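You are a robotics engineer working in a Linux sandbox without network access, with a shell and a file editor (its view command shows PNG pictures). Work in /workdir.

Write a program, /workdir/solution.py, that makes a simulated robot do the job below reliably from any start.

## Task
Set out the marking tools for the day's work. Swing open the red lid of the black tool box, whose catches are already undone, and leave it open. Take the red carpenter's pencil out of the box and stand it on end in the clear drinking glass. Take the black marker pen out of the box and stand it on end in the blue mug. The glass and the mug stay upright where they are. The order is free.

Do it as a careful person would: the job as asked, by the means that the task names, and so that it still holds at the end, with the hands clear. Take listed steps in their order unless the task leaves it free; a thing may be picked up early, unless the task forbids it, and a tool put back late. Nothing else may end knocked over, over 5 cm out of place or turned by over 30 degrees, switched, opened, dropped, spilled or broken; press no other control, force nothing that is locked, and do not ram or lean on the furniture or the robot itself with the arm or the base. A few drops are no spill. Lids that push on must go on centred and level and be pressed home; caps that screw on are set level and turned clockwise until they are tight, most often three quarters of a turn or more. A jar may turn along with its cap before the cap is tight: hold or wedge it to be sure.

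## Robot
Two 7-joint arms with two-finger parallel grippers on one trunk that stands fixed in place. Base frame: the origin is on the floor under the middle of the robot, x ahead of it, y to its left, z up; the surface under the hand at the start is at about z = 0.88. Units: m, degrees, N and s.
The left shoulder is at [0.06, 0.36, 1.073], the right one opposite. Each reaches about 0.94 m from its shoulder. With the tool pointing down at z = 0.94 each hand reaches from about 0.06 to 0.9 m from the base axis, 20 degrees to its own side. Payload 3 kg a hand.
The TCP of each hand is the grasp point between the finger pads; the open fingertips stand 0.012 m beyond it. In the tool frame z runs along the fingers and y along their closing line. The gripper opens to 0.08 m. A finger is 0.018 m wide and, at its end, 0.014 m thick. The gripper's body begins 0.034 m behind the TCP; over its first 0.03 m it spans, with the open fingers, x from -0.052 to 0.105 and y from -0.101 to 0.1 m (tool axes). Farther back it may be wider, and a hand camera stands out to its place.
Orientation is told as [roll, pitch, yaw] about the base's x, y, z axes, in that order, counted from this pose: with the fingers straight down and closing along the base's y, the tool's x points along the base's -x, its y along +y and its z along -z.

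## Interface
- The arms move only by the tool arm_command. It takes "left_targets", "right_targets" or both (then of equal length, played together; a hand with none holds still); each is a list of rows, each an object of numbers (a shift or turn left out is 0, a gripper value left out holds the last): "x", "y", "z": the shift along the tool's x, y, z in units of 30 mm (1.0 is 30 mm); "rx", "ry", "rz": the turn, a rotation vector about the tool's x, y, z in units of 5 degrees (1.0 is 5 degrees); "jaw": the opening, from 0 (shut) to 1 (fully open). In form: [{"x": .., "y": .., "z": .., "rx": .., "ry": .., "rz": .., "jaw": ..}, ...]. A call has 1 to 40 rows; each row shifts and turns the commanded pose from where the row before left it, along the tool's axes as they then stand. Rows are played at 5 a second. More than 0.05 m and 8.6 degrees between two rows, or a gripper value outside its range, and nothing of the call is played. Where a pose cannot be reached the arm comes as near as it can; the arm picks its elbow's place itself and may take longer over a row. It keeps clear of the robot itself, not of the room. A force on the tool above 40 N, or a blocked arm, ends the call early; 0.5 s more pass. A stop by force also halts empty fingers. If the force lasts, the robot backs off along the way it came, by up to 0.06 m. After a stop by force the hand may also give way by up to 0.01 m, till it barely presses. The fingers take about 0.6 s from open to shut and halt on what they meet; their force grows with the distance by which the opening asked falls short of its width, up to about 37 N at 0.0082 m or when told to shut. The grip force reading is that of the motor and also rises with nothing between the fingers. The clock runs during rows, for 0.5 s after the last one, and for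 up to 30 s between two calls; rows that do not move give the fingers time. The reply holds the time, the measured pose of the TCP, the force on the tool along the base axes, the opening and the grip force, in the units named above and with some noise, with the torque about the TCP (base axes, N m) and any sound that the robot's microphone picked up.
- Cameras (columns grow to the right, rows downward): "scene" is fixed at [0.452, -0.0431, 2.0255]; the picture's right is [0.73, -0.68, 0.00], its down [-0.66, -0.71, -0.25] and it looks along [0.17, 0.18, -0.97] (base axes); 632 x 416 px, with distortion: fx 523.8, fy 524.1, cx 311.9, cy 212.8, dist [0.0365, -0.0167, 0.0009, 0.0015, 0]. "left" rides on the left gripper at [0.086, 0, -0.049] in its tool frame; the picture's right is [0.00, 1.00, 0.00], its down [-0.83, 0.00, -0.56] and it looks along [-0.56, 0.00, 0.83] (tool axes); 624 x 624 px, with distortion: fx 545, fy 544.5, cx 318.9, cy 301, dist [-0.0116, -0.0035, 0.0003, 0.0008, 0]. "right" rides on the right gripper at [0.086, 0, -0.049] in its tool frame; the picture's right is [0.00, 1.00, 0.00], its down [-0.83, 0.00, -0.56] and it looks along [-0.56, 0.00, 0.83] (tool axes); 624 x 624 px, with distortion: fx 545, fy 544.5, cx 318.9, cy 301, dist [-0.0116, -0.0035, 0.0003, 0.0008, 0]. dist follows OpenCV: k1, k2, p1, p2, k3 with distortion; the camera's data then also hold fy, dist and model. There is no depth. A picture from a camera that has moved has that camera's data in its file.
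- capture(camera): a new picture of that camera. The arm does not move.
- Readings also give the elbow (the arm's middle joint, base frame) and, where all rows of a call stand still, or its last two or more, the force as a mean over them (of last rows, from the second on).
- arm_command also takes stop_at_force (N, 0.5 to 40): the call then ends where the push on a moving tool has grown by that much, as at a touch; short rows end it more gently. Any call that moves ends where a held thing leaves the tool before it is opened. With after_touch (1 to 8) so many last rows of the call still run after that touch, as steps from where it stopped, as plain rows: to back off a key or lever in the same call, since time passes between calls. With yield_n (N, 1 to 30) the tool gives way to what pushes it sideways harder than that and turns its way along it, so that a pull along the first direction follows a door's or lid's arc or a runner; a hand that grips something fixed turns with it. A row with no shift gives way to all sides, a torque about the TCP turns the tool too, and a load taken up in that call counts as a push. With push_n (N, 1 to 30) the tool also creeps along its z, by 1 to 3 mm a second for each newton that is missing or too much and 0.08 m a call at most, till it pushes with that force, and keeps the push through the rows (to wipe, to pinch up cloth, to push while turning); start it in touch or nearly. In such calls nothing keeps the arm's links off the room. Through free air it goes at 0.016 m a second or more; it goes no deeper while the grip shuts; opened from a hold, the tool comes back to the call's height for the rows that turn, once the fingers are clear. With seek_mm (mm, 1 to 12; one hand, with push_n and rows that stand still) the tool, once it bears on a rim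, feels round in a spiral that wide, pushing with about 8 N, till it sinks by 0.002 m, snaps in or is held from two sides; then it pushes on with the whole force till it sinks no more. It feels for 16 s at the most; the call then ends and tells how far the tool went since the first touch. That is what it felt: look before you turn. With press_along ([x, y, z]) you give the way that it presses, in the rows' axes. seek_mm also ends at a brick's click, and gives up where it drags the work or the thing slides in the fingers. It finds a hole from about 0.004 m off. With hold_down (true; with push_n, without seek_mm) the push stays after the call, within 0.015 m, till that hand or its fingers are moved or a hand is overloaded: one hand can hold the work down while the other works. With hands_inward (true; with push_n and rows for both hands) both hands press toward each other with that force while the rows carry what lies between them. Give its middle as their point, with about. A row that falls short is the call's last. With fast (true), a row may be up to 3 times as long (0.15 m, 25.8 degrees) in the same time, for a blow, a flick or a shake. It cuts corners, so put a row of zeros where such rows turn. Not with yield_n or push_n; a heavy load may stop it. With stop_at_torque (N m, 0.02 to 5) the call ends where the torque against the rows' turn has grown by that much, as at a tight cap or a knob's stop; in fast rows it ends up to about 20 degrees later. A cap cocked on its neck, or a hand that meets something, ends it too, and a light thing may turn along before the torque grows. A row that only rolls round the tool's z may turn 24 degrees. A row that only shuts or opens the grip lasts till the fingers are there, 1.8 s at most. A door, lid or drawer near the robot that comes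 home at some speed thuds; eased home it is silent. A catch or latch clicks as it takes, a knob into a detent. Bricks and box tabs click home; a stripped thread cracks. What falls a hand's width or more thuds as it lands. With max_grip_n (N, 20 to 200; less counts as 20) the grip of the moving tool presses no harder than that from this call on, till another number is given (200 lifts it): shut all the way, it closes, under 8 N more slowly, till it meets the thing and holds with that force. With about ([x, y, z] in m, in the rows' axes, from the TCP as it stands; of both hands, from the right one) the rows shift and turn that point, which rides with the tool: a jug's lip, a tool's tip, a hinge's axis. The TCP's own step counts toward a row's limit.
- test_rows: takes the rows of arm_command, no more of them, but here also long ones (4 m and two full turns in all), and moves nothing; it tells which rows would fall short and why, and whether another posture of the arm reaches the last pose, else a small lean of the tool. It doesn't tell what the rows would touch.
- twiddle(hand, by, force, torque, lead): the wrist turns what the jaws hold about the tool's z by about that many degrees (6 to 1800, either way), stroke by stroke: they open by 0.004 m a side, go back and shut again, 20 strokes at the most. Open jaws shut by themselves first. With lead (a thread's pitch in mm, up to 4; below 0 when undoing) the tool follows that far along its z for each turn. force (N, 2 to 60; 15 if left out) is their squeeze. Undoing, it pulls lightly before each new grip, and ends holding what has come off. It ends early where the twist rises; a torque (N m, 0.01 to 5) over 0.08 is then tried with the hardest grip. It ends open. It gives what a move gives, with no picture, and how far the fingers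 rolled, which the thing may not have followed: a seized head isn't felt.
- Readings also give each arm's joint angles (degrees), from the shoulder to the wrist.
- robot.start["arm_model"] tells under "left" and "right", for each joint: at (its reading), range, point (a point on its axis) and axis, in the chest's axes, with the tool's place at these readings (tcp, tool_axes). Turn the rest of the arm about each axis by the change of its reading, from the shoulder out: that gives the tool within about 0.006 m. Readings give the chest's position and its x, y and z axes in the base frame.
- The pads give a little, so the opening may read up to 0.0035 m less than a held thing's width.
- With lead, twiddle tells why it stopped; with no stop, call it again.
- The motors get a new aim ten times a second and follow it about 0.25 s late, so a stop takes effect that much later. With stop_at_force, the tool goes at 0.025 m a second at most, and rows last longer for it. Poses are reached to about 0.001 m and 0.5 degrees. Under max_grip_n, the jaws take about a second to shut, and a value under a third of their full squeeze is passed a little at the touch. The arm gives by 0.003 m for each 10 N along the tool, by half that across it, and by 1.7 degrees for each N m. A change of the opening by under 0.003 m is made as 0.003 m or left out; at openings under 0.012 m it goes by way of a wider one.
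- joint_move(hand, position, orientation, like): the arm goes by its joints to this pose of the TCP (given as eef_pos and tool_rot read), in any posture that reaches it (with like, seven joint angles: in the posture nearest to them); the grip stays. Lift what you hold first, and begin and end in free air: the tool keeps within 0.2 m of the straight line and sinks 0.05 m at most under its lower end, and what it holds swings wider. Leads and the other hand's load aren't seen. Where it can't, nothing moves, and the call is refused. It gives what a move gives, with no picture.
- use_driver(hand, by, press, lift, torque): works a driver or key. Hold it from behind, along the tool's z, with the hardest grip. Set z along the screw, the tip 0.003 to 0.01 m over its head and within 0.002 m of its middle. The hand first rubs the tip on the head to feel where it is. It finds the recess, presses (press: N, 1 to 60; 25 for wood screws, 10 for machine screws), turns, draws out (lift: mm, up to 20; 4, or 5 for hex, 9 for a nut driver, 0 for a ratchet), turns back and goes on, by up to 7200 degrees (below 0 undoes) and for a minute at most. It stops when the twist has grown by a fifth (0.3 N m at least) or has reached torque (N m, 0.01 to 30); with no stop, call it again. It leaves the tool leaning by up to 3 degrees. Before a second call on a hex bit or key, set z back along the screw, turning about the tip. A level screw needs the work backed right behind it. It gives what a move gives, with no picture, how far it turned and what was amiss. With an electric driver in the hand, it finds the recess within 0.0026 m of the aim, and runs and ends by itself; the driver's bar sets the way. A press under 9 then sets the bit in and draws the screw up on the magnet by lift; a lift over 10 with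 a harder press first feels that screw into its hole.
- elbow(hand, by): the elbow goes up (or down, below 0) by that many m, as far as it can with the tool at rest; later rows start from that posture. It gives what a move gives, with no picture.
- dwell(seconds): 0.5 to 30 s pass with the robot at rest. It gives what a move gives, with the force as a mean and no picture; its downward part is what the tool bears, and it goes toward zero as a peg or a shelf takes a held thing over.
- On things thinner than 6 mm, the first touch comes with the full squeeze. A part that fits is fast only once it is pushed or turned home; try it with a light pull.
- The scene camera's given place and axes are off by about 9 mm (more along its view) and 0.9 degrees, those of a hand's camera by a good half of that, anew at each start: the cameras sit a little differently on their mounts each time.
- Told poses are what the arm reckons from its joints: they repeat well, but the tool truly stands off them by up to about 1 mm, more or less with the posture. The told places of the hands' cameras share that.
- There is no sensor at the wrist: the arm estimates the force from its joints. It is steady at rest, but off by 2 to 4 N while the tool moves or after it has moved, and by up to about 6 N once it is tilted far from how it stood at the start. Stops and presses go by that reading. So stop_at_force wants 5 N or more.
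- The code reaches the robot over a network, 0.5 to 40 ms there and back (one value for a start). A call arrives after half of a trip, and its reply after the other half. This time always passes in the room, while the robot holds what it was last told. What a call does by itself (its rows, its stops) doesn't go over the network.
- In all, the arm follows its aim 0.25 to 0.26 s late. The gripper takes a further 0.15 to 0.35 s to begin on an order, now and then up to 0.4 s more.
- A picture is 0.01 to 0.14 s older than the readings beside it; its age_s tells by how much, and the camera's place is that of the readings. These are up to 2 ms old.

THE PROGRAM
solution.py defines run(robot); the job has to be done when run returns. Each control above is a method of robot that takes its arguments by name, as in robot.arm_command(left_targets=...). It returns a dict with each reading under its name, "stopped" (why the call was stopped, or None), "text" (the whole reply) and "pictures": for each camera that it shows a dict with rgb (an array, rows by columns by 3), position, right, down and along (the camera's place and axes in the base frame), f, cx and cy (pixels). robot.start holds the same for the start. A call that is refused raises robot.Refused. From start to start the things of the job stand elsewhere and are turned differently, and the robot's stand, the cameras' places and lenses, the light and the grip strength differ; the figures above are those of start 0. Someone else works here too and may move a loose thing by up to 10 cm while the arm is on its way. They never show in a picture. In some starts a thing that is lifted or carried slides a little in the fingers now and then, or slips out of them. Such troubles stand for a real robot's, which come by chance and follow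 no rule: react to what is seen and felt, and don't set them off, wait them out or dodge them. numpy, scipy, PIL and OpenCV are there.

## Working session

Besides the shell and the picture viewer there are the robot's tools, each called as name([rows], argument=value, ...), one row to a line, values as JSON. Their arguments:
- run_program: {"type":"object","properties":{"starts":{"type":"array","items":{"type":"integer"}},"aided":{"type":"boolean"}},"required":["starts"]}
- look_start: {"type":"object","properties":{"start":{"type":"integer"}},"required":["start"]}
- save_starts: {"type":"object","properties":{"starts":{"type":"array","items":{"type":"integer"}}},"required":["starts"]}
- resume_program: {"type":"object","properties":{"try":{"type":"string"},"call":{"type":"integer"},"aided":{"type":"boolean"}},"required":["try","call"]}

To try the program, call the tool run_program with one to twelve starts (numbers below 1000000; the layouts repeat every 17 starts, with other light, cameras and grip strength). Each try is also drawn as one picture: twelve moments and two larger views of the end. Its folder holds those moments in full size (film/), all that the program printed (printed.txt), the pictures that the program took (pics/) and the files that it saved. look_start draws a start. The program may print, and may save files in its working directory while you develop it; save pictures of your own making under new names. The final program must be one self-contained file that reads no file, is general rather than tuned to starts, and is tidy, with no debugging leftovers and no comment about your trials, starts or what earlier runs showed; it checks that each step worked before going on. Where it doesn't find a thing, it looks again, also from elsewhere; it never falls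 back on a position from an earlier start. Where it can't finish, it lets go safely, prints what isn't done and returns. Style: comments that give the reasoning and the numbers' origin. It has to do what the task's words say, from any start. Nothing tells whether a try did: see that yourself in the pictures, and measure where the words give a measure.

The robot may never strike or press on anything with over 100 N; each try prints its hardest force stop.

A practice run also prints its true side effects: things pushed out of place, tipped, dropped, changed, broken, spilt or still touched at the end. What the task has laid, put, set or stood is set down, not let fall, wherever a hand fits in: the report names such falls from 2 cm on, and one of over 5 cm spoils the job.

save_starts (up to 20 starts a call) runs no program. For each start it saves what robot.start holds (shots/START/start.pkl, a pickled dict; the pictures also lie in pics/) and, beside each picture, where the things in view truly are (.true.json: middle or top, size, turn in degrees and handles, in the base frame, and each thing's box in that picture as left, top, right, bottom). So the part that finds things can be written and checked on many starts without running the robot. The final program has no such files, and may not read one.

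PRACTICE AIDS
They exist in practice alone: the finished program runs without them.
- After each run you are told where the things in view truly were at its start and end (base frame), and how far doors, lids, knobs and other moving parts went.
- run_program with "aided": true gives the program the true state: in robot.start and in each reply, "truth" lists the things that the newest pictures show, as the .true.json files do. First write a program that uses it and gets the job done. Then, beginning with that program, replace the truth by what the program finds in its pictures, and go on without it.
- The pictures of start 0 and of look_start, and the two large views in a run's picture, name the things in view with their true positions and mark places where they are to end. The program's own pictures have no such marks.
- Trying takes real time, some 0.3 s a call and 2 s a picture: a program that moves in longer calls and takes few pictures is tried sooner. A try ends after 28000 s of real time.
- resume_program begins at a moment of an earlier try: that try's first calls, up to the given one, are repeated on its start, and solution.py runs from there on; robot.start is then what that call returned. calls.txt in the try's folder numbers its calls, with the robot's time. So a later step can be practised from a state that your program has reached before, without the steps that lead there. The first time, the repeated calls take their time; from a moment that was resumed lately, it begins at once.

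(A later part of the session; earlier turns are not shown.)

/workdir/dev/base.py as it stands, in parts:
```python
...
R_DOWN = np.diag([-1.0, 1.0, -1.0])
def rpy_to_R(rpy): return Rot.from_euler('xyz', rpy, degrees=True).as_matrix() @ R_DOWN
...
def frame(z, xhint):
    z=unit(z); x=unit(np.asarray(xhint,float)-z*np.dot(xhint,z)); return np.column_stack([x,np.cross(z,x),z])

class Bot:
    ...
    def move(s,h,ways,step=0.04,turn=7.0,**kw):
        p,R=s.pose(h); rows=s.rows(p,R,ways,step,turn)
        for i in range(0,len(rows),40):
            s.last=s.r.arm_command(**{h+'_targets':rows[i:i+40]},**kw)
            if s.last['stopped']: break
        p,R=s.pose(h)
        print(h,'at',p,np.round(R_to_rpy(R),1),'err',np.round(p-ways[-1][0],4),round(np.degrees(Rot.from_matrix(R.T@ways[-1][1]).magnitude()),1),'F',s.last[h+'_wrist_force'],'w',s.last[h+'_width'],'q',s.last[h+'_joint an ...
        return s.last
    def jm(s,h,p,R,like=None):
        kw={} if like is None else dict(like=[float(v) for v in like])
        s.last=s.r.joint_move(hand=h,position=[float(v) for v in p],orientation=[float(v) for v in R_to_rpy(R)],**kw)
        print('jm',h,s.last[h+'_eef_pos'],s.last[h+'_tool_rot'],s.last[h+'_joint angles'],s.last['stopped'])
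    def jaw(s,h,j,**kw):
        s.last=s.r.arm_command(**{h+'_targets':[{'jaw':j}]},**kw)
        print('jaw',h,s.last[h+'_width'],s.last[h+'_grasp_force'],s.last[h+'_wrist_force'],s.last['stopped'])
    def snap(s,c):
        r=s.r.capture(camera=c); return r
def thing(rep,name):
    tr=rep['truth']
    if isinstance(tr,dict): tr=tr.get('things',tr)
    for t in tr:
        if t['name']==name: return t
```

run_program(starts=[0], aided=true)

```text
start 0: the program ran to its end; ended at 17 s after 19 calls; force stops 0; side effects: tool box lid is still touched; picture: runs/003_start0/film.png
truly, at the start (base frame, m): tool box lid middle [0.727, 0.1, 1.044], turned to -0.0 degrees (shut 0.0, open 105.0); tumbler middle [0.6, 0.432, 0.926], turned 143.0 degrees; mug middle [0.639, -0.284, 0.927], turned 168.0 degrees; right tool box catch middle [0.602, -0.012, 0.96], turned to 100.0 degrees (shut 0.0, open 100.0)
truly, at the end (base frame, m): tool box lid middle [0.732, 0.1, 1.055], turned to 5.9 degrees (shut 0.0, open 105.0); carpenter pencil middle [0.725, 0.05, 0.888], turned -180.0 degrees; tumbler middle [0.6, 0.432, 0.926], turned 143.0 degrees; mug middle [0.639, -0.284, 0.927], turned 168.0 degrees; left tool box catch middle [0.603, 0.212, 0.96], turned to 100.0 degrees (shut 0.0, open 100.0); right tool box catch middle [0.603, -0.012, 0.96], turned to 100.0 degrees (shut 0.0, open 100.0); tool box middle [0.73, 0.1, 0.941], turned -90.0 degrees; dowel middle [0.906, 0.19, 0.927], slid to 0.0 (shut 0.0, open 0.014); old batten middle [0.91, -0.04, 0.897], turned 94.0 degrees; dowelled rail middle [0.91, 0.27, 0.896], turned 87.0 degrees; first old screw head middle [0.917, -0.14, 0.915], turned to 0.0 degrees (shut 0.0, open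 360.0); dowel middle [0.914, 0.35, 0.927], slid to 0.0 (shut 0.0, open 0.014)
truly, parts that move: tool box lid turns from 0 (shut) to 105 (open) degrees: -0 at the start, -0 to 10.8 on the way, 5.9 at the end; right tool box catch turns from 0 (shut) to 100 (open) degrees: 100 at the start, 100 to 100 on the way, 100 at the end; left tool box catch turns from 0 (shut) to 100 (open) degrees: 100 at the start, 100 to 100 on the way, 100 at the end; dowel slides from 0 (shut) to 14 (open) mm: 0 at the start, 0 to 0 on the way, 0 at the end; first old screw head turns from 0 (shut) to 360 (open) degrees: 0 at the start, 0 to 0 on the way, 0 at the end
5.3, 33.4, -34.6] stop None pics []
left at [0.612  0.1008 0.9932] [ -0.9  65.  179.2] err [-0.0043  0.0008  0.0003] 0.4 F [0.3, -2.7, -1.8] w 0.0 q [45.7, 8.7, -18.3, 129.3, -126.1, 29.8, -35.2] stop stopped in row 16 (left hand): the force on the tool changed by as much as was asked; the commanded pose now lies on the row's line, as far along as the tool got pics []
corner [0.62667912 0.10078353 0.99628598]
left at [0.6099 0.1005 0.993 ] [ -0.9  65.  179.2] err [-0.0001 -0.0003 -0.0002] 0.0 F [0.3, -2.6, -0.9] w 0.0 q [45.7, 8.4, -18.2, 129.7, -126.1, 30.0, -35.2] stop None pics []
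left at [0.6102 0.101  1.0022] [   0.6   64.9 -179.4] err [ 0.0002  0.0002 -0.001 ] 0.3 F [-0.2, -1.5, -2.6] w 0.0 q [45.5, 7.3, -18.3, 129.7, -125.5, 29.2, -35.9] stop None pics []
{'name': 'tool box lid', 'centre': [0.728, 0.1, 1.045], 'handles': [[0.619, 0.1, 1.013]], 'moves': 'turns', 'axis': [0.0, 1.0, 0.0], 'pivot': [0.836, 0.1, 1.004], 'now': 0.7, 'shut_open': [0.0, 105.0]}
left at [0.6097 0.1009 1.0138] [ -0.3  65.2 179.7] err [-0.0003  0.0001  0.0006] 0.2 F [-1.0, -2.2, -3.6] w 0.0 q [45.6, 5.9, -18.4, 129.9, -124.0, 29.1, -38.4] stop None pics []
{'name': 'tool box lid', 'centre': [0.73, 0.1, 1.051], 'handles': [[0.62, 0.1, 1.024]], 'moves': 'turns', 'axis': [0.0, 1.0, 0.0], 'pivot': [0.836, 0.1, 1.004], 'now': 3.6, 'shut_open': [0.0, 105.0]}
left at [0.6102 0.1002 1.023 ] [   0.6   64.9 -179.4] err [ 0.0002 -0.0006 -0.0002] 0.3 F [-0.8, -0.5, -4.2] w 0.0 q [45.4, 5.0, -18.5, 129.6, -122.5, 28.1, -40.2] stop None pics []
{'name': 'tool box lid', 'centre': [0.732, 0.1, 1.055], 'handles': [[0.621, 0.1, 1.033]], 'moves': 'turns', 'axis': [0.0, 1.0, 0.0], 'pivot': [0.836, 0.1, 1.004], 'now': 5.9, 'shut_open': [0.0, 105.0]}
left at [0.6103 0.1009 1.0428] [ -0.3  65.1 179.8] err [ 0.0003  0.0001 -0.0004] 0.2 F [-0.8, 1.4, -3.1] w 0.0 q [45.2, 2.8, -18.5, 129.7, -119.7, 27.6, -44.5] stop None pics []
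{'name': 'tool box lid', 'centre': [0.737, 0.1, 1.064], 'handles': [[0.624, 0.1, 1.051]], 'moves': 'turns', 'axis': [0.0, 1.0, 0.0], 'pivot': [0.836, 0.1, 1.004], 'now': 10.8, 'shut_open': [0.0, 105.0]}
left at [0.6096 0.1009 1.0237] [ -0.4  65.2 179.7] err [-0.0004  0.0001  0.0005] 0.3 F [-3.3, -1.2, -2.5] w 0.0 q [45.1, 4.8, -18.1, 129.9, -122.6, 28.6, -40.5] stop None pics []
{'name': 'tool box lid', 'centre': [0.732, 0.1, 1.055], 'handles': [[0.621, 0.1, 1.033]], 'moves': 'turns', 'axis': [0.0, 1.0, 0.0], 'pivot': [0.836, 0.1, 1.004], 'now': 5.9, 'shut_open': [0.0, 105.0]}
```

```bash
cd /workdir; cat > dev/mont.py <<'EOF'
import sys,glob,cv2,numpy as np,os
# mont.py out size cols files...
out,size,cols=sys.argv[1],int(sys.argv[2]),int(sys.argv[3]); ims=[]
for f in sys.argv[4:]:
    im=cv2.imread(f); s=size/max(im.shape[:2]); im=cv2.resize(im,None,fx=s,fy=s,interpolation=cv2.INTER_AREA if s<1 else cv2.INTER_CUBIC)
    t=np.zeros((size,size,3),np.uint8); t[:im.shape[0],:im.shape[1]]=im[:size,:size]
    cv2.putText(t,f.replace('runs/','').replace('/pics','').replace('.png','')[-28:],(4,14),0,0.45,(0,255,0),1); ims.append(t)
while len(ims)%cols: ims.append(np.zeros_like(ims[0]))
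cv2.imwrite(out,np.vstack([np.hstack(ims[i:i+cols]) for i in range(0,len(ims),cols)]))
EOF
head -5 runs/003_start0/printed.txt; ls runs/003_start0/pics/*.png; python3 dev/mont.py view/a.png 480 4 $(ls runs/003_start0/pics/*.png | tail -9 | head -8)
```

```text
jaw left 0.0 25.9 [0.1, 0.0, 0.1] None
jm left [0.5365, 0.0994, 1.164] [-0.1, 49.9, 179.7] [53.8, -20.1, -21.3, 137.3, -67.0, 32.8, -99.6] None
left at [0.5707 0.1003 0.9931] [   0.8   65.1 -179.3] err [-0.0006  0.0003  0.0002] 0.4 F [1.6, -2.4, 0.2] w 0.0 q [47.9, 3.1, -17.5, 136.6, -125.3, 33.4, -34.6] stop None pics []
left at [0.612  0.1008 0.9932] [ -0.9  65.  179.2] err [-0.0043  0.0008  0.0003] 0.4 F [0.3, -2.7, -1.8] w 0.0 q [45.7, 8.7, -18.3, 129.3, -126.1, 29.8, -35.2] stop stopped in row 16 (left hand): the force on the tool changed by as much as was asked; the commanded pose now lies on the row's line, as far along as the tool got pics []
corner [0.62667912 0.10078353 0.99628598]
runs/003_start0/pics/000_left.png
runs/003_start0/pics/000_right.png
runs/003_start0/pics/000_scene.png
runs/003_start0/pics/004_left.png
runs/003_start0/pics/006_left.png
runs/003_start0/pics/009_left.png
runs/003_start0/pics/012_left.png
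runs/003_start0/pics/014_left.png
runs/003_start0/pics/016_left.png
runs/003_start0/pics/019_left.png
runs/003_start0/pics/020_scene.png
runs/003_start0/pics/022_scene.png
```

View /workdir/view/a.png

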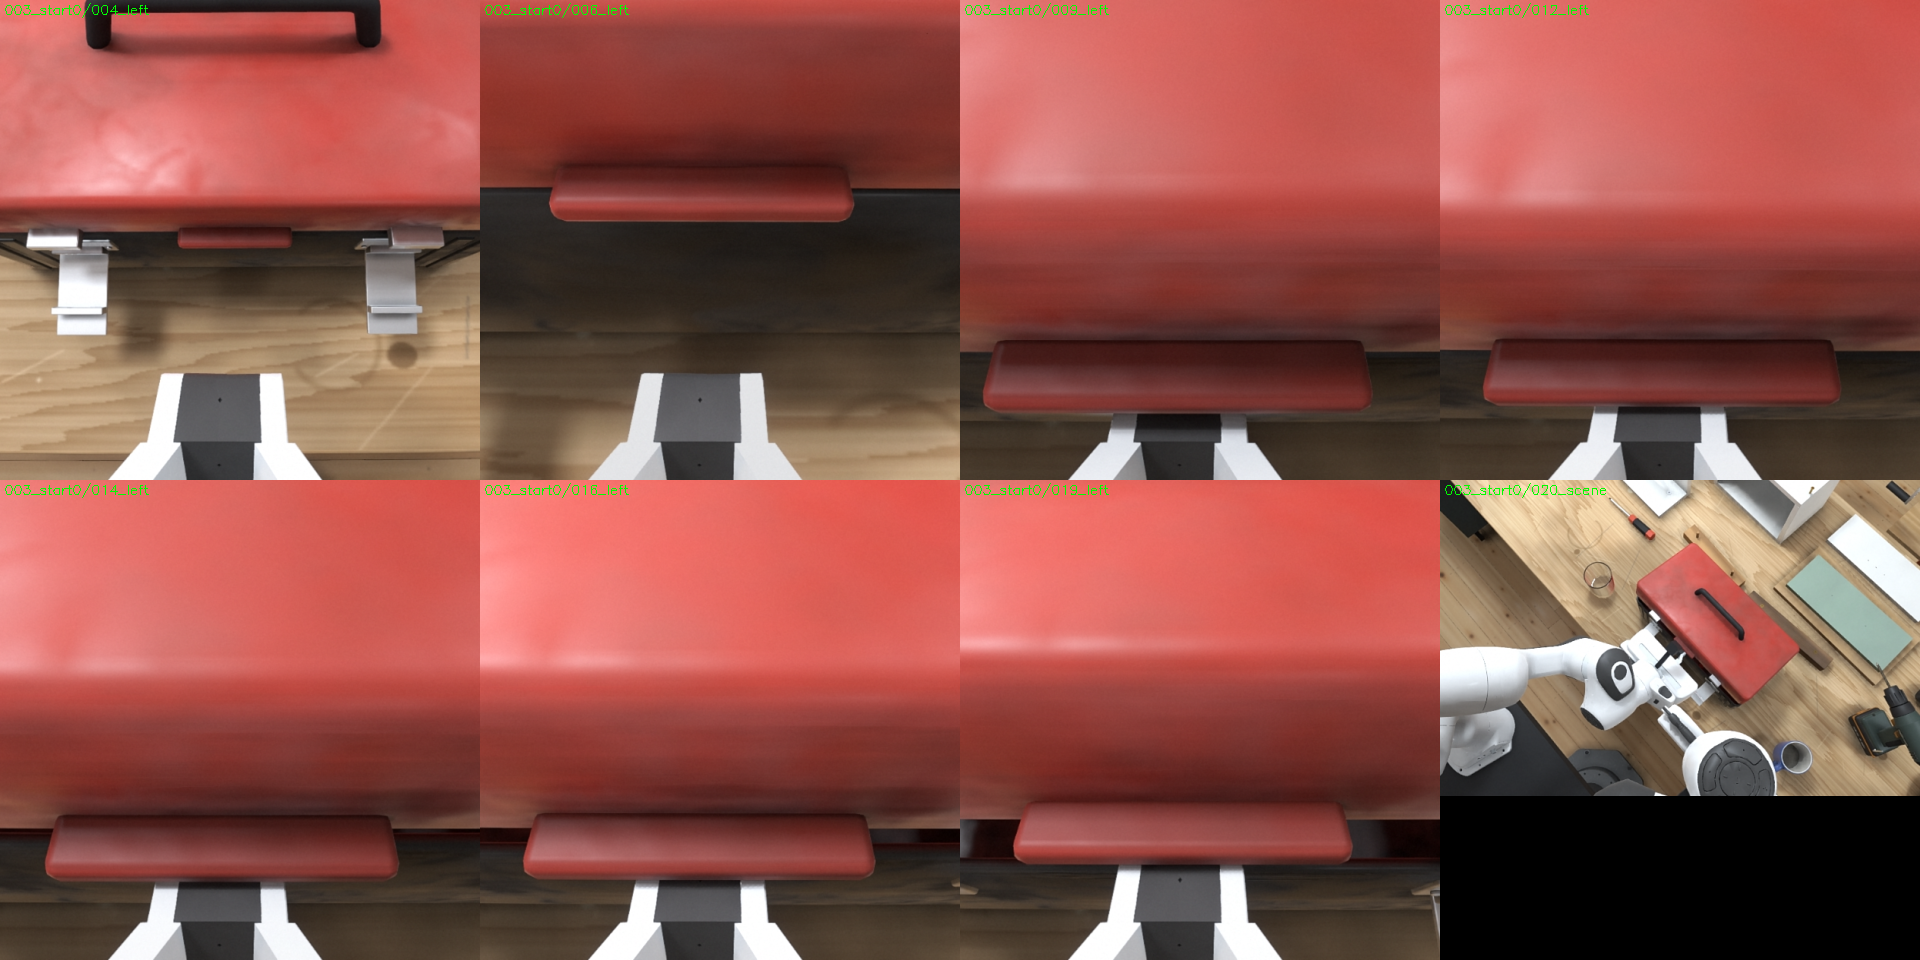

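```bash
cd /workdir/dev; cat > e3.py <<'EOF'
def run(robot):
    b=Bot(robot)
    lid=thing(robot.start,'tool box lid'); H=np.array(lid['pivot'])
    def tool(pitch,yaw=0):
        a=np.radians(pitch);y=np.radians(yaw)
        return frame([np.cos(a)*np.cos(y),np.cos(a)*np.sin(y),-np.sin(a)],[0,0,1])
    def lidpt(th,r,n,dy=0):
        t=np.radians(th); return H+r*np.array([-np.cos(t),0,np.sin(t)])+n*np.array([np.sin(t),0,np.cos(t)])+[0,dy,0]
    def corner(P,R): return (P-R@[0.009,0,0.012],R)
    b.jaw('left',0)
    R=tool(25)
    b.jm('left',lidpt(0,0.30,0.16),tool(40),[33,21,-1,111,-104,29,-56])
    b.move('left',[corner(lidpt(0,0.25,-0.008),R)])
    b.move('left',[corner(lidpt(0,0.2125,-0.008),R)],step=0.01)
    b.move('left',[corner(lidpt(t,0.2125,0.0),tool(25-t*0.3)) for t in range(0,61,3)])
    for t in range(63,106,3):
        b.move('left',[corner(lidpt(t,0.2125,0.0),tool(7,-(t-60)*0.4))])
        print(b.last['text'].split('\n')[0], [l for l in b.last['text'].split('\n') if 'sound' in l or 'thud' in l or 'hear' in l])
        now=thing(b.last,'tool box lid'); print(t, now and now['now'])
        if now and now['now']>100: break
    r=b.snap('scene')
    b.move('left',[(lidpt(0,0.25,0.25),tool(40))])
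    r=b.snap('left')
    b.move('left',[(lidpt(0,0.16,0.22),tool(55))])
    r=b.snap('left')
    b.jm('left',[0.45,0.35,1.35],R_DOWN,[6,-21,4,91,1,110,10])
    r=b.snap('scene')
    b.move('right',[(lidpt(0,0.22,0.22,-0.03),rpy_to_R([0,15,0]))])
    r=b.snap('right')
    for t in r['truth']: print(t)
EOF
cat base.py e3.py > ../solution.py
```

```text
(no output)
```

run_program(starts=[0], aided=true)

```text
start 0: the program ran to its end; ended at 27 s after 19 calls; force stops 0; side effects: none; picture: runs/004_start0/film.png
truly, at the start (base frame, m): tool box lid middle [0.727, 0.1, 1.044], turned to -0.0 degrees (shut 0.0, open 105.0); tumbler middle [0.6, 0.432, 0.926], turned 143.0 degrees; mug middle [0.639, -0.284, 0.927], turned 168.0 degrees; right tool box catch middle [0.602, -0.012, 0.96], turned to 100.0 degrees (shut 0.0, open 100.0)
truly, at the end (base frame, m): tool box lid middle [0.902, 0.1, 1.099], turned to 105.0 degrees (shut 0.0, open 105.0); carpenter pencil middle [0.725, 0.05, 0.888], turned -180.0 degrees; tumbler middle [0.6, 0.432, 0.926], turned 143.0 degrees; marker pen middle [0.72, 0.152, 0.89], turned -180.0 degrees; mug middle [0.639, -0.284, 0.927], turned 168.0 degrees; right tool box catch middle [0.602, -0.012, 0.96], turned to 100.0 degrees (shut 0.0, open 100.0); left tool box catch middle [0.602, 0.212, 0.96], turned to 100.0 degrees (shut 0.0, open 100.0); tool box middle [0.73, 0.1, 0.941], turned -90.0 degrees
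truly, parts that move: tool box lid turns from 0 (shut) to 105 (open) degrees: -0 at the start, -0 to 105 on the way, 105 at the end; right tool box catch turns from 0 (shut) to 100 (open) degrees: 100 at the start, 100 to 100 on the way, 100 at the end; left tool box catch turns from 0 (shut) to 100 (open) degrees: 100 at the start, 100 to 100 on the way, 100 at the end; dowel slides from 0 (shut) to 14 (open) mm: 0 at the start, 0 to 0 on the way, 0 at the end; first old screw head turns from 0 (shut) to 360 (open) degrees: 0 at the start, 0 to 0 on the way, 0 at the end
w 0.0 q [43.1, 12.8, -24.3, 101.5, -133.9, 20.8, -36.9] stop None pics []
time_s: 14.7 []
69 69.0
left at [0.757  0.1014 1.1982] [  0.   83.2 175.3] err [-0.0004  0.0003 -0.0004] 0.2 F [-1.6, -3.2, 0.1] w 0.0 q [41.8, 14.4, -24.1, 98.7, -135.7, 18.5, -35.1] stop None pics []
time_s: 15.4 []
72 75.8
left at [0.7682 0.1005 1.2025] [  1.7  82.6 175.5] err [ 0.0001 -0.0009  0.0007] 0.5 F [0.4, 0.4, 0.5] w 0.0 q [40.1, 16.5, -23.6, 94.7, -137.3, 15.1, -33.5] stop None pics []
time_s: 16.1 []
75 105.0
left at [0.5872 0.1    1.2538] [ -0.7  50.2 179.4] err [ 0.0012  0.     -0.0002] 0.5 F [-0.9, -0.5, -2.4] w 0.0 q [53.3, -16.3, -21.7, 123.3, -52.9, 37.0, -116.5] stop None pics []
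left at [0.6749 0.1011 1.2239] [   0.3   34.8 -179.8] err [-0.0011  0.0011 -0.0001] 0.3 F [0.2, -1.6, -0.8] w 0.0 q [54.9, 2.2, -30.2, 105.1, -19.0, 42.5, -144.3] stop None pics []
jm left [0.45, 0.3501, 1.3501] [0.0, -0.2, 0.1] [-2.9, -24.6, 3.0, 102.3, 1.3, 102.0, 0.2] None
right at [0.5819 0.027  1.2589] [ 0.2 11.1 -0.2] err [-0.0341 -0.043   0.0349] 3.9 F [0.0, 0.2, 1.3] w 0.08 q [32.3, 45.0, 6.7, 20.2, 2.6, 123.7, 38.9] stop None pics []
{'name': 'tool box lid', 'centre': [0.902, 0.1, 1.099], 'handles': [[0.898, 0.1, 1.213]], 'moves': 'turns', 'axis': [0.0, 1.0, 0.0], 'pivot': [0.836, 0.1, 1.004], 'now': 105.0, 'shut_open': [0.0, 105.0]}
{'name': 'carpenter pencil', 'centre': [0.725, 0.05, 0.888], 'size': [0.15, 0.014, 0.008], 'yaw': -180.0, 'tilt': 0, 'foot_top_z': [0.884, 0.892]}
{'name': 'tumbler', 'centre': [0.6, 0.432, 0.926], 'size': [0.08, 0.078, 0.092], 'yaw': 143.0, 'tilt': 0, 'foot_top_z': [0.88, 0.972]}
{'name': 'marker pen', 'centre': [0.72, 0.152, 0.89], 'size': [0.12, 0.012, 0.012], 'yaw': -180.0, 'tilt': 23, 'foot_top_z': [0.882, 0.897]}
{'name': 'mug', 'centre': [0.639, -0.284, 0.927], 'size': [0.116, 0.078, 0.095], 'yaw': 168.0, 'tilt': 0, 'foot_top_z': [0.88, 0.975], 'handles': [[0.587, -0.274, 0.935]]}
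{'name': 'right tool box catch', 'centre': [0.602, -0.012, 0.96], 'handles': [[0.572, -0.012, 0.951]], 'moves': 'turns', 'axis': [0.0, -1.0, 0.0], 'pivot': [0.623, -0.012, 0.973], 'now': 100.0, 'shut_open': [0.0, 100.0]}
{'name': 'left tool box catch', 'centre': [0.602, 0.212, 0.96], 'handles': [[0.572, 0.212, 0.951]], 'moves': 'turns', 'axis': [0.0, -1.0, 0.0], 'pivot': [0.623, 0.212, 0.973], 'now': 100.0, 'shut_open': [0.0, 100.0]}
{'name': 'tool box', 'centre': [0.73, 0.1, 0.941], 'size': [0.4, 0.208, 0.123], 'yaw': -90.0, 'tilt': 0, 'foot_top_z': [0.88, 1.003]}
```

```bash
cd /workdir; ls runs/004_start0/pics/*.png; python3 dev/mont.py view/a.png 624 3 $(ls runs/004_start0/pics/*.png | tail -5)
```

```text
runs/004_start0/pics/000_left.png
runs/004_start0/pics/000_right.png
runs/004_start0/pics/000_scene.png
runs/004_start0/pics/013_scene.png
runs/004_start0/pics/015_left.png
runs/004_start0/pics/017_left.png
runs/004_start0/pics/020_scene.png
runs/004_start0/pics/022_right.png
```

View /workdir/view/a.png

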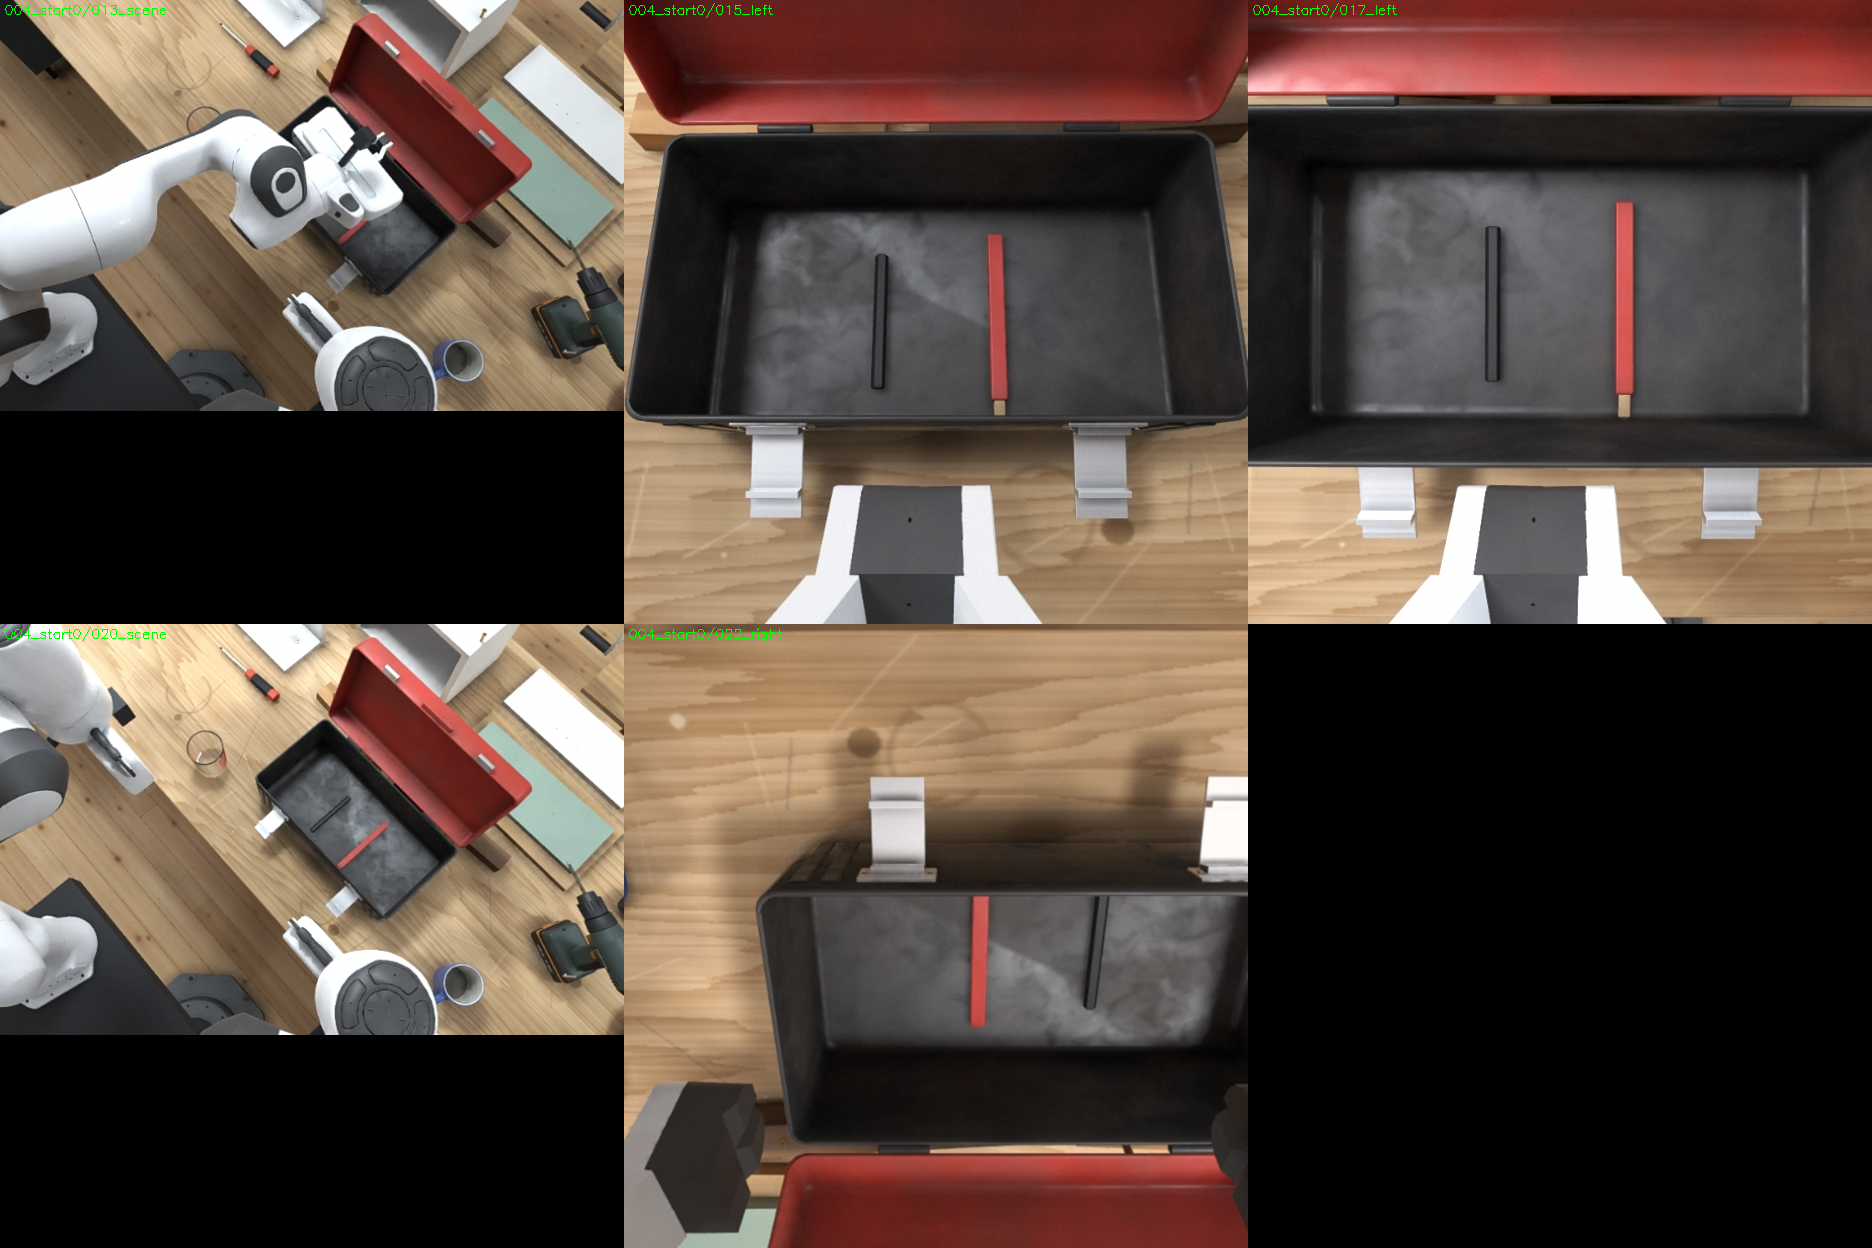

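```bash
cd /workdir/dev; cat > e4.py <<'EOF'
def run(robot):
    import json
    b=Bot(robot); log=[]
    def snap(c,tag):
        r=robot.capture(camera=c); p=r['pictures'][c]
        log.append(dict(tag=tag,cam=c,pic=p,truth=r['truth'],state={k:v for k,v in b.last.items() if k not in('pictures','truth')})); return r
    lid=thing(robot.start,'tool box lid'); H=np.array(lid['pivot'])
    def tool(pitch,yaw=0):
        a=np.radians(pitch);y=np.radians(yaw)
        return frame([np.cos(a)*np.cos(y),np.cos(a)*np.sin(y),-np.sin(a)],[np.sin(a)*np.cos(y),np.sin(a)*np.sin(y),np.cos(a)])
    def lidpt(th,r,n,dy=0):
        t=np.radians(th); return H+r*np.array([-np.cos(t),0,np.sin(t)])+n*np.array([np.sin(t),0,np.cos(t)])+[0,dy,0]
    def corner(P,R): return (P-R@[0.009,0,0.012],R)
    h='left' if H[1]>=0 else 'right'; o='right' if h=='left' else 'left'
    b.last=robot.arm_command(left_targets=[{'jaw':0}],right_targets=[{'jaw':0}])
    for a,s in (('left',1),('right',-1)):
        b.jm(a,[0.53,s*0.36,1.28],tool(50),[0,-20,0,120,0,50,-170])
        snap(a,'side')
    for a,s in (('left',1),('right',-1)):
        b.move(a,[(np.array([0.5,s*0.42,1.2]),tool(40,-s*15))])
        snap(a,'side2')
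        b.move(a,[(np.array([0.53,s*0.36,1.28]),tool(50))])
    snap('scene','closed')
    R=tool(25)
    b.move(h,[(lidpt(0,0.30,0.22),tool(50))])
    snap(h,'front')
    b.move(h,[corner(lidpt(0,0.27,0.05),tool(30))])
    snap(h,'tab')
    b.move(h,[corner(lidpt(0,0.25,-0.008),R)])
    b.move(h,[corner(lidpt(0,0.2125,-0.008),R)],step=0.01)
    b.move(h,[corner(lidpt(t,0.2125,0.0),tool(25-t*0.15)) for t in range(0,70,3)])
    b.move(h,[corner(lidpt(t,0.2125,0.0),tool(15)) for t in range(70,80,1)])
    print(b.last['text'])
    b.last=robot.dwell(seconds=1.0); print([l for l in b.last['text'].split('\n') if not l.startswith(('left','right','chest'))])
    b.move(h,[(lidpt(0,0.19,0.22),tool(50))])
    snap(h,'inside')
    b.move(h,[(lidpt(0,0.17,0.13),tool(65))])
    r=snap(h,'inside2')
    b.move(h,[(np.array([0.53,(1 if h=='left' else -1)*0.36,1.28]),tool(50))])
    snap('scene','open')
    b.move(o,[(lidpt(0,0.22,0.22),tool(48))])
    snap(o,'inside')
    pickle.dump(dict(start=robot.start,log=log),open('survey.pkl','wb'))
    for n in ('carpenter pencil','marker pen','tool box'): print(thing(r,n))
EOF
cat base.py e4.py > ../solution.py
```

```text
(no output)
```

run_program(starts=[12,16], aided=true)

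```text
start 12: the program ran to its end; ended at 41 s after 29 calls; force stops 0; side effects: none; picture: runs/005_start12/film.png
truly, at the start (base frame, m): tool box lid middle [0.777, 0.1, 1.044], turned to -0.0 degrees (shut 0.0, open 105.0); tumbler middle [0.698, 0.493, 0.926], turned 114.0 degrees; mug middle [0.681, -0.292, 0.927], turned -91.0 degrees; left tool box catch middle [0.652, 0.212, 0.96], turned to 100.0 degrees (shut 0.0, open 100.0)
truly, at the end (base frame, m): tool box lid middle [0.952, 0.1, 1.099], turned to 105.0 degrees (shut 0.0, open 105.0); carpenter pencil middle [0.774, 0.05, 0.888], turned 180.0 degrees; tumbler middle [0.698, 0.493, 0.926], turned 114.0 degrees; marker pen middle [0.769, 0.152, 0.89], turned 180.0 degrees; mug middle [0.681, -0.292, 0.927], turned -91.0 degrees; right tool box catch middle [0.652, -0.012, 0.96], turned to 100.0 degrees (shut 0.0, open 100.0); left tool box catch middle [0.652, 0.212, 0.96], turned to 100.0 degrees (shut 0.0, open 100.0); tool box middle [0.779, 0.1, 0.941], turned -90.0 degrees
truly, parts that move: tool box lid turns from 0 (shut) to 105 (open) degrees: -0 at the start, -0 to 105 on the way, 105 at the end; left tool box catch turns from 0 (shut) to 100 (open) degrees: 100 at the start, 100 to 100 on the way, 100 at the end; right tool box catch turns from 0 (shut) to 100 (open) degrees: 100 at the start, 100 to 100 on the way, 100 at the end; bench drill chuck turns from 0 (shut) to 360 (open) degrees: -0 at the start, -0 to -0 on the way, -0 at the end
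-126.8, 34.2, -39.4] stop None pics []
left at [0.659  0.1006 0.9923] [ -0.9  65.  179.4] err [ 0.0002  0.0006 -0.0006] 0.4 F [1.7, -2.6, -1.7] w 0.0 q [-0.2, 15.7, 26.6, 122.3, -126.9, 33.7, -43.6] stop None pics []
left at [0.7956 0.0999 1.1967] [  0.2  75.1 179.9] err [-0.0004 -0.0001 -0.    ] 0.4 F [3.5, -2.1, -1.5] w 0.0 q [-0.8, 21.0, 23.0, 92.0, -110.3, 23.4, -70.8] stop None pics []
left at [0.8323 0.1    1.2064] [   0.3   75.1 -179.5] err [ 0.0008  0.     -0.0006] 0.2 F [3.0, -4.8, -1.2] w 0.0 q [-0.1, 27.4, 22.8, 82.9, -105.2, 23.2, -78.6] stop None pics []
time_s: 31.1
left_eef_pos: [0.8323, 0.1, 1.2064]
left_tool_rot: [0.3, 75.1, -179.5]
left_wrist_force: [3.0, -4.8, -1.2]
left_moment: [0.0, 0.11, 0.1]
left_width: 0.0
left_grasp_force: 16.8
left_joint angles: [-0.1, 27.4, 22.8, 82.9, -105.2, 23.2, -78.6]
left_elbow: [0.2729, 0.3278, 1.3189]
right_eef_pos: [0.5308, -0.3604, 1.2794]
right_tool_rot: [0.0, 39.8, 179.9]
right_wrist_force: [0.9, -0.6, -0.2]
right_moment: [0.16, 0.09, 0.02]
right_width: 0.0
right_grasp_force: 16.3
right_joint angles: [17.4, -37.8, -14.1, 137.3, -16.4, 40.5, -168.1]
right_elbow: [-0.0581, -0.4181, 1.372]
left joints allow a turn about the tool's z of: [130.0, -200.0]
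chest position: [-0.0, 0.0, 1.0727]
chest axes: [[1.0, 0.0, 0.0], [0.0, 1.0, 0.0], [0.0, 0.0, 1.0]]
['time_s: 32.6']
left at [0.6958 0.1007 1.2242] [  0.3  40.1 180. ] err [-0.0002  0.0007  0.0002] 0.3 F [2.2, -0.2, -0.4] w 0.0 q [-13.5, 5.0, 38.9, 104.2, -30.5, 37.9, -137.3] stop None pics []
left at [0.7151 0.0994 1.134 ] [-1.000e-01  2.520e+01 -1.798e+02] err [-0.0009 -0.0006  0.    ] 0.3 F [0.2, -1.1, 0.0] w 0.0 q [-13.1, 18.4, 41.4, 97.2, -30.3, 48.9, -139.2] stop None pics []
left at [0.5317 0.3604 1.2817] [1.000e-01 3.960e+01 1.797e+02] err [0.0017 0.0004 0.0017] 0.5 F [3.2, -1.0, -1.5] w 0.0 q [-15.9, -37.3, 12.7, 136.8, 15.2, 40.8, -191.3] stop None pics []
right at [0.6661 0.0995 1.2255] [  0.3  42.  179.9] err [ 0.0001 -0.0005  0.0015] 0.4 F [-1.0, -1.7, -0.3] w 0.0 q [27.4, 21.4, 18.4, 79.9, -43.4, 54.1, -118.8] stop None pics []
{'name': 'carpenter pencil', 'centre': [0.774, 0.05, 0.888], 'size': [0.15, 0.014, 0.008], 'yaw': 180.0, 'tilt': 0, 'foot_top_z': [0.884, 0.892]}
{'name': 'marker pen', 'centre': [0.769, 0.152, 0.89], 'size': [0.12, 0.012, 0.012], 'yaw': 180.0, 'tilt': 23, 'foot_top_z': [0.882, 0.897]}
{'name': 'tool box', 'centre': [0.779, 0.1, 0.941], 'size': [0.4, 0.208, 0.123], 'yaw': -90.0, 'tilt': 0, 'foot_top_z': [0.88, 1.003]}

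start 16: the program ran to its end; ended at 44 s after 29 calls; force stops 0; side effects: none; picture: runs/005_start16/film.png
truly, at the start (base frame, m): tool box lid middle [0.727, -0.05, 1.044], turned to -0.0 degrees (shut 0.0, open 105.0); tumbler middle [0.602, 0.401, 0.926], turned 109.0 degrees; mug middle [0.553, -0.378, 0.927], turned 136.0 degrees; right tool box catch middle [0.602, -0.162, 0.96], turned to 100.0 degrees (shut 0.0, open 100.0); left tool box catch middle [0.602, 0.062, 0.96], turned to 100.0 degrees (shut 0.0, open 100.0)
truly, at the end (base frame, m): tool box lid middle [0.902, -0.05, 1.099], turned to 105.0 degrees (shut 0.0, open 105.0); carpenter pencil middle [0.725, -0.1, 0.888], turned 180.0 degrees; tumbler middle [0.602, 0.401, 0.926], turned 109.0 degrees; marker pen middle [0.72, -0.002, 0.89], turned 180.0 degrees; mug middle [0.553, -0.378, 0.927], turned 136.0 degrees; left tool box catch middle [0.602, 0.062, 0.96], turned to 100.0 degrees (shut 0.0, open 100.0); right tool box catch middle [0.602, -0.162, 0.96], turned to 100.0 degrees (shut 0.0, open 100.0); tool box middle [0.73, -0.05, 0.941], turned -90.0 degrees; bench drill chuck middle [0.9, -0.467, 1.096], turned to -0.0 degrees (shut 0.0, open 360.0); bench drill direction switch middle [0.868, -0.544, 1.067], slid to 0.004 (shut -0.004, open 0.004); bench drill trigger middle [0.879, -0.525, 1.05], slid to -0.0 (shut 0.0, open 0.007)
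truly, parts that move: tool box lid turns from 0 (shut) to 105 (open) degrees: -0 at the start, -0 to 105 on the way, 105 at the end; right tool box catch turns from 0 (shut) to 100 (open) degrees: 100 at the start, 100 to 100 on the way, 100 at the end; left tool box catch turns from 0 (shut) to 100 (open) degrees: 100 at the start, 100 to 100 on the way, 100 at the end; bench drill chuck turns from 0 (shut) to 360 (open) degrees: -0 at the start, -0 to -0 on the way, -0 at the end; bench drill direction switch slides from -4 (shut) to 4 (open) mm: 4 at the start, 4 to 4 on the way, 4 at the end; bench drill trigger slides from 0 (shut) to 7 (open) mm: -0 at the start, -0 to -0 on the way, -0 at the end
118.7, 40.1, -42.0] stop None pics []
right at [ 0.6088 -0.0511  0.9929] [   0.6   65.1 -179.5] err [-0.     -0.0011 -0.    ] 0.3 F [0.3, 0.3, -0.8] w 0.0 q [-2.0, 13.6, 36.4, 127.1, -120.4, 40.4, -45.3] stop None pics []
right at [ 0.7465 -0.0502  1.196 ] [ -1.   74.9 178.8] err [ 0.0005 -0.0002 -0.0007] 0.6 F [0.2, 0.6, -0.5] w 0.0 q [-3.1, 16.8, 32.3, 99.2, -108.7, 31.3, -69.8] stop None pics []
right at [ 0.7816 -0.0504  1.2078] [   0.4   75.2 -179.3] err [ 0.0001 -0.0004  0.0008] 0.4 F [-0.2, 1.0, -1.1] w 0.0 q [-2.4, 22.4, 31.6, 91.1, -107.3, 30.3, -75.5] stop None pics []
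time_s: 33.8
left_eef_pos: [0.5299, 0.3588, 1.2798]
left_tool_rot: [0.2, 40.1, -179.9]
left_wrist_force: [-0.6, 1.3, 0.0]
left_moment: [0.14, 0.08, -0.11]
left_width: 0.0
left_grasp_force: 17.8
left_joint angles: [17.3, -38.0, -14.0, 137.6, -16.3, 40.1, -168.1]
left_elbow: [-0.06, 0.4181, 1.371]
right_eef_pos: [0.7816, -0.0504, 1.2078]
right_tool_rot: [0.4, 75.2, -179.3]
right_wrist_force: [-0.2, 1.0, -1.1]
right_moment: [-0.31, -0.2, -0.07]
right_width: 0.0
right_grasp_force: 17.6
right_joint angles: [-2.4, 22.4, 31.6, 91.1, -107.3, 30.3, -75.5]
right_elbow: [0.247, -0.324, 1.338]
right joints allow a turn about the tool's z of: [200.0, -130.0]
chest position: [-0.0, -0.0, 1.0728]
chest axes: [[1.0, 0.0, 0.0], [0.0, 1.0, 0.0], [0.0, 0.0, 1.0]]
['time_s: 35.4']
right at [ 0.6458 -0.0495  1.2236] [  0.   40.1 179.9] err [-0.0002  0.0005 -0.0004] 0.1 F [1.2, 0.4, -0.1] w 0.0 q [-11.5, 0.8, 42.6, 107.8, -31.8, 40.3, -130.2] stop None pics []
right at [ 0.6666 -0.0495  1.1341] [  0.3  25.  179.9] err [0.0006 0.0005 0.0001] 0.4 F [0.5, 0.6, 0.5] w 0.0 q [-12.6, 14.7, 46.1, 101.9, -31.2, 49.6, -132.6] stop None pics []
right at [ 0.5298 -0.3618  1.2785] [ -0.5  39.9 179.9] err [-0.0002 -0.0018 -0.0015] 0.5 F [1.5, 1.6, -0.1] w 0.0 q [-13.7, -37.5, 10.9, 137.8, 13.6, 39.8, -190.0] stop None pics []
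left at [ 0.6165 -0.0487  1.2236] [ -0.6  41.8 180. ] err [ 0.0005  0.0013 -0.0004] 0.6 F [-0.2, 2.1, 0.1] w 0.0 q [20.9, 7.2, 21.3, 99.1, -41.0, 48.1, -117.5] stop None pics []
{'name': 'carpenter pencil', 'centre': [0.725, -0.1, 0.888], 'size': [0.15, 0.014, 0.008], 'yaw': 180.0, 'tilt': 0, 'foot_top_z': [0.884, 0.892]}
{'name': 'marker pen', 'centre': [0.72, -0.002, 0.89], 'size': [0.12, 0.012, 0.012], 'yaw': 180.0, 'tilt': 23, 'foot_top_z': [0.882, 0.897]}
{'name': 'tool box', 'centre': [0.73, -0.05, 0.941], 'size': [0.4, 0.208, 0.123], 'yaw': -90.0, 'tilt': 0, 'foot_top_z': [0.88, 1.003]}
```

```bash
cd /workdir; ls runs/005_start12/ ; python3 dev/mont.py view/a.png 480 4 $(ls runs/005_start12/pics/*.png | tail -11)
```

```text
calls.txt
film
film.png
pics
printed.txt
solution.py
survey.pkl
```

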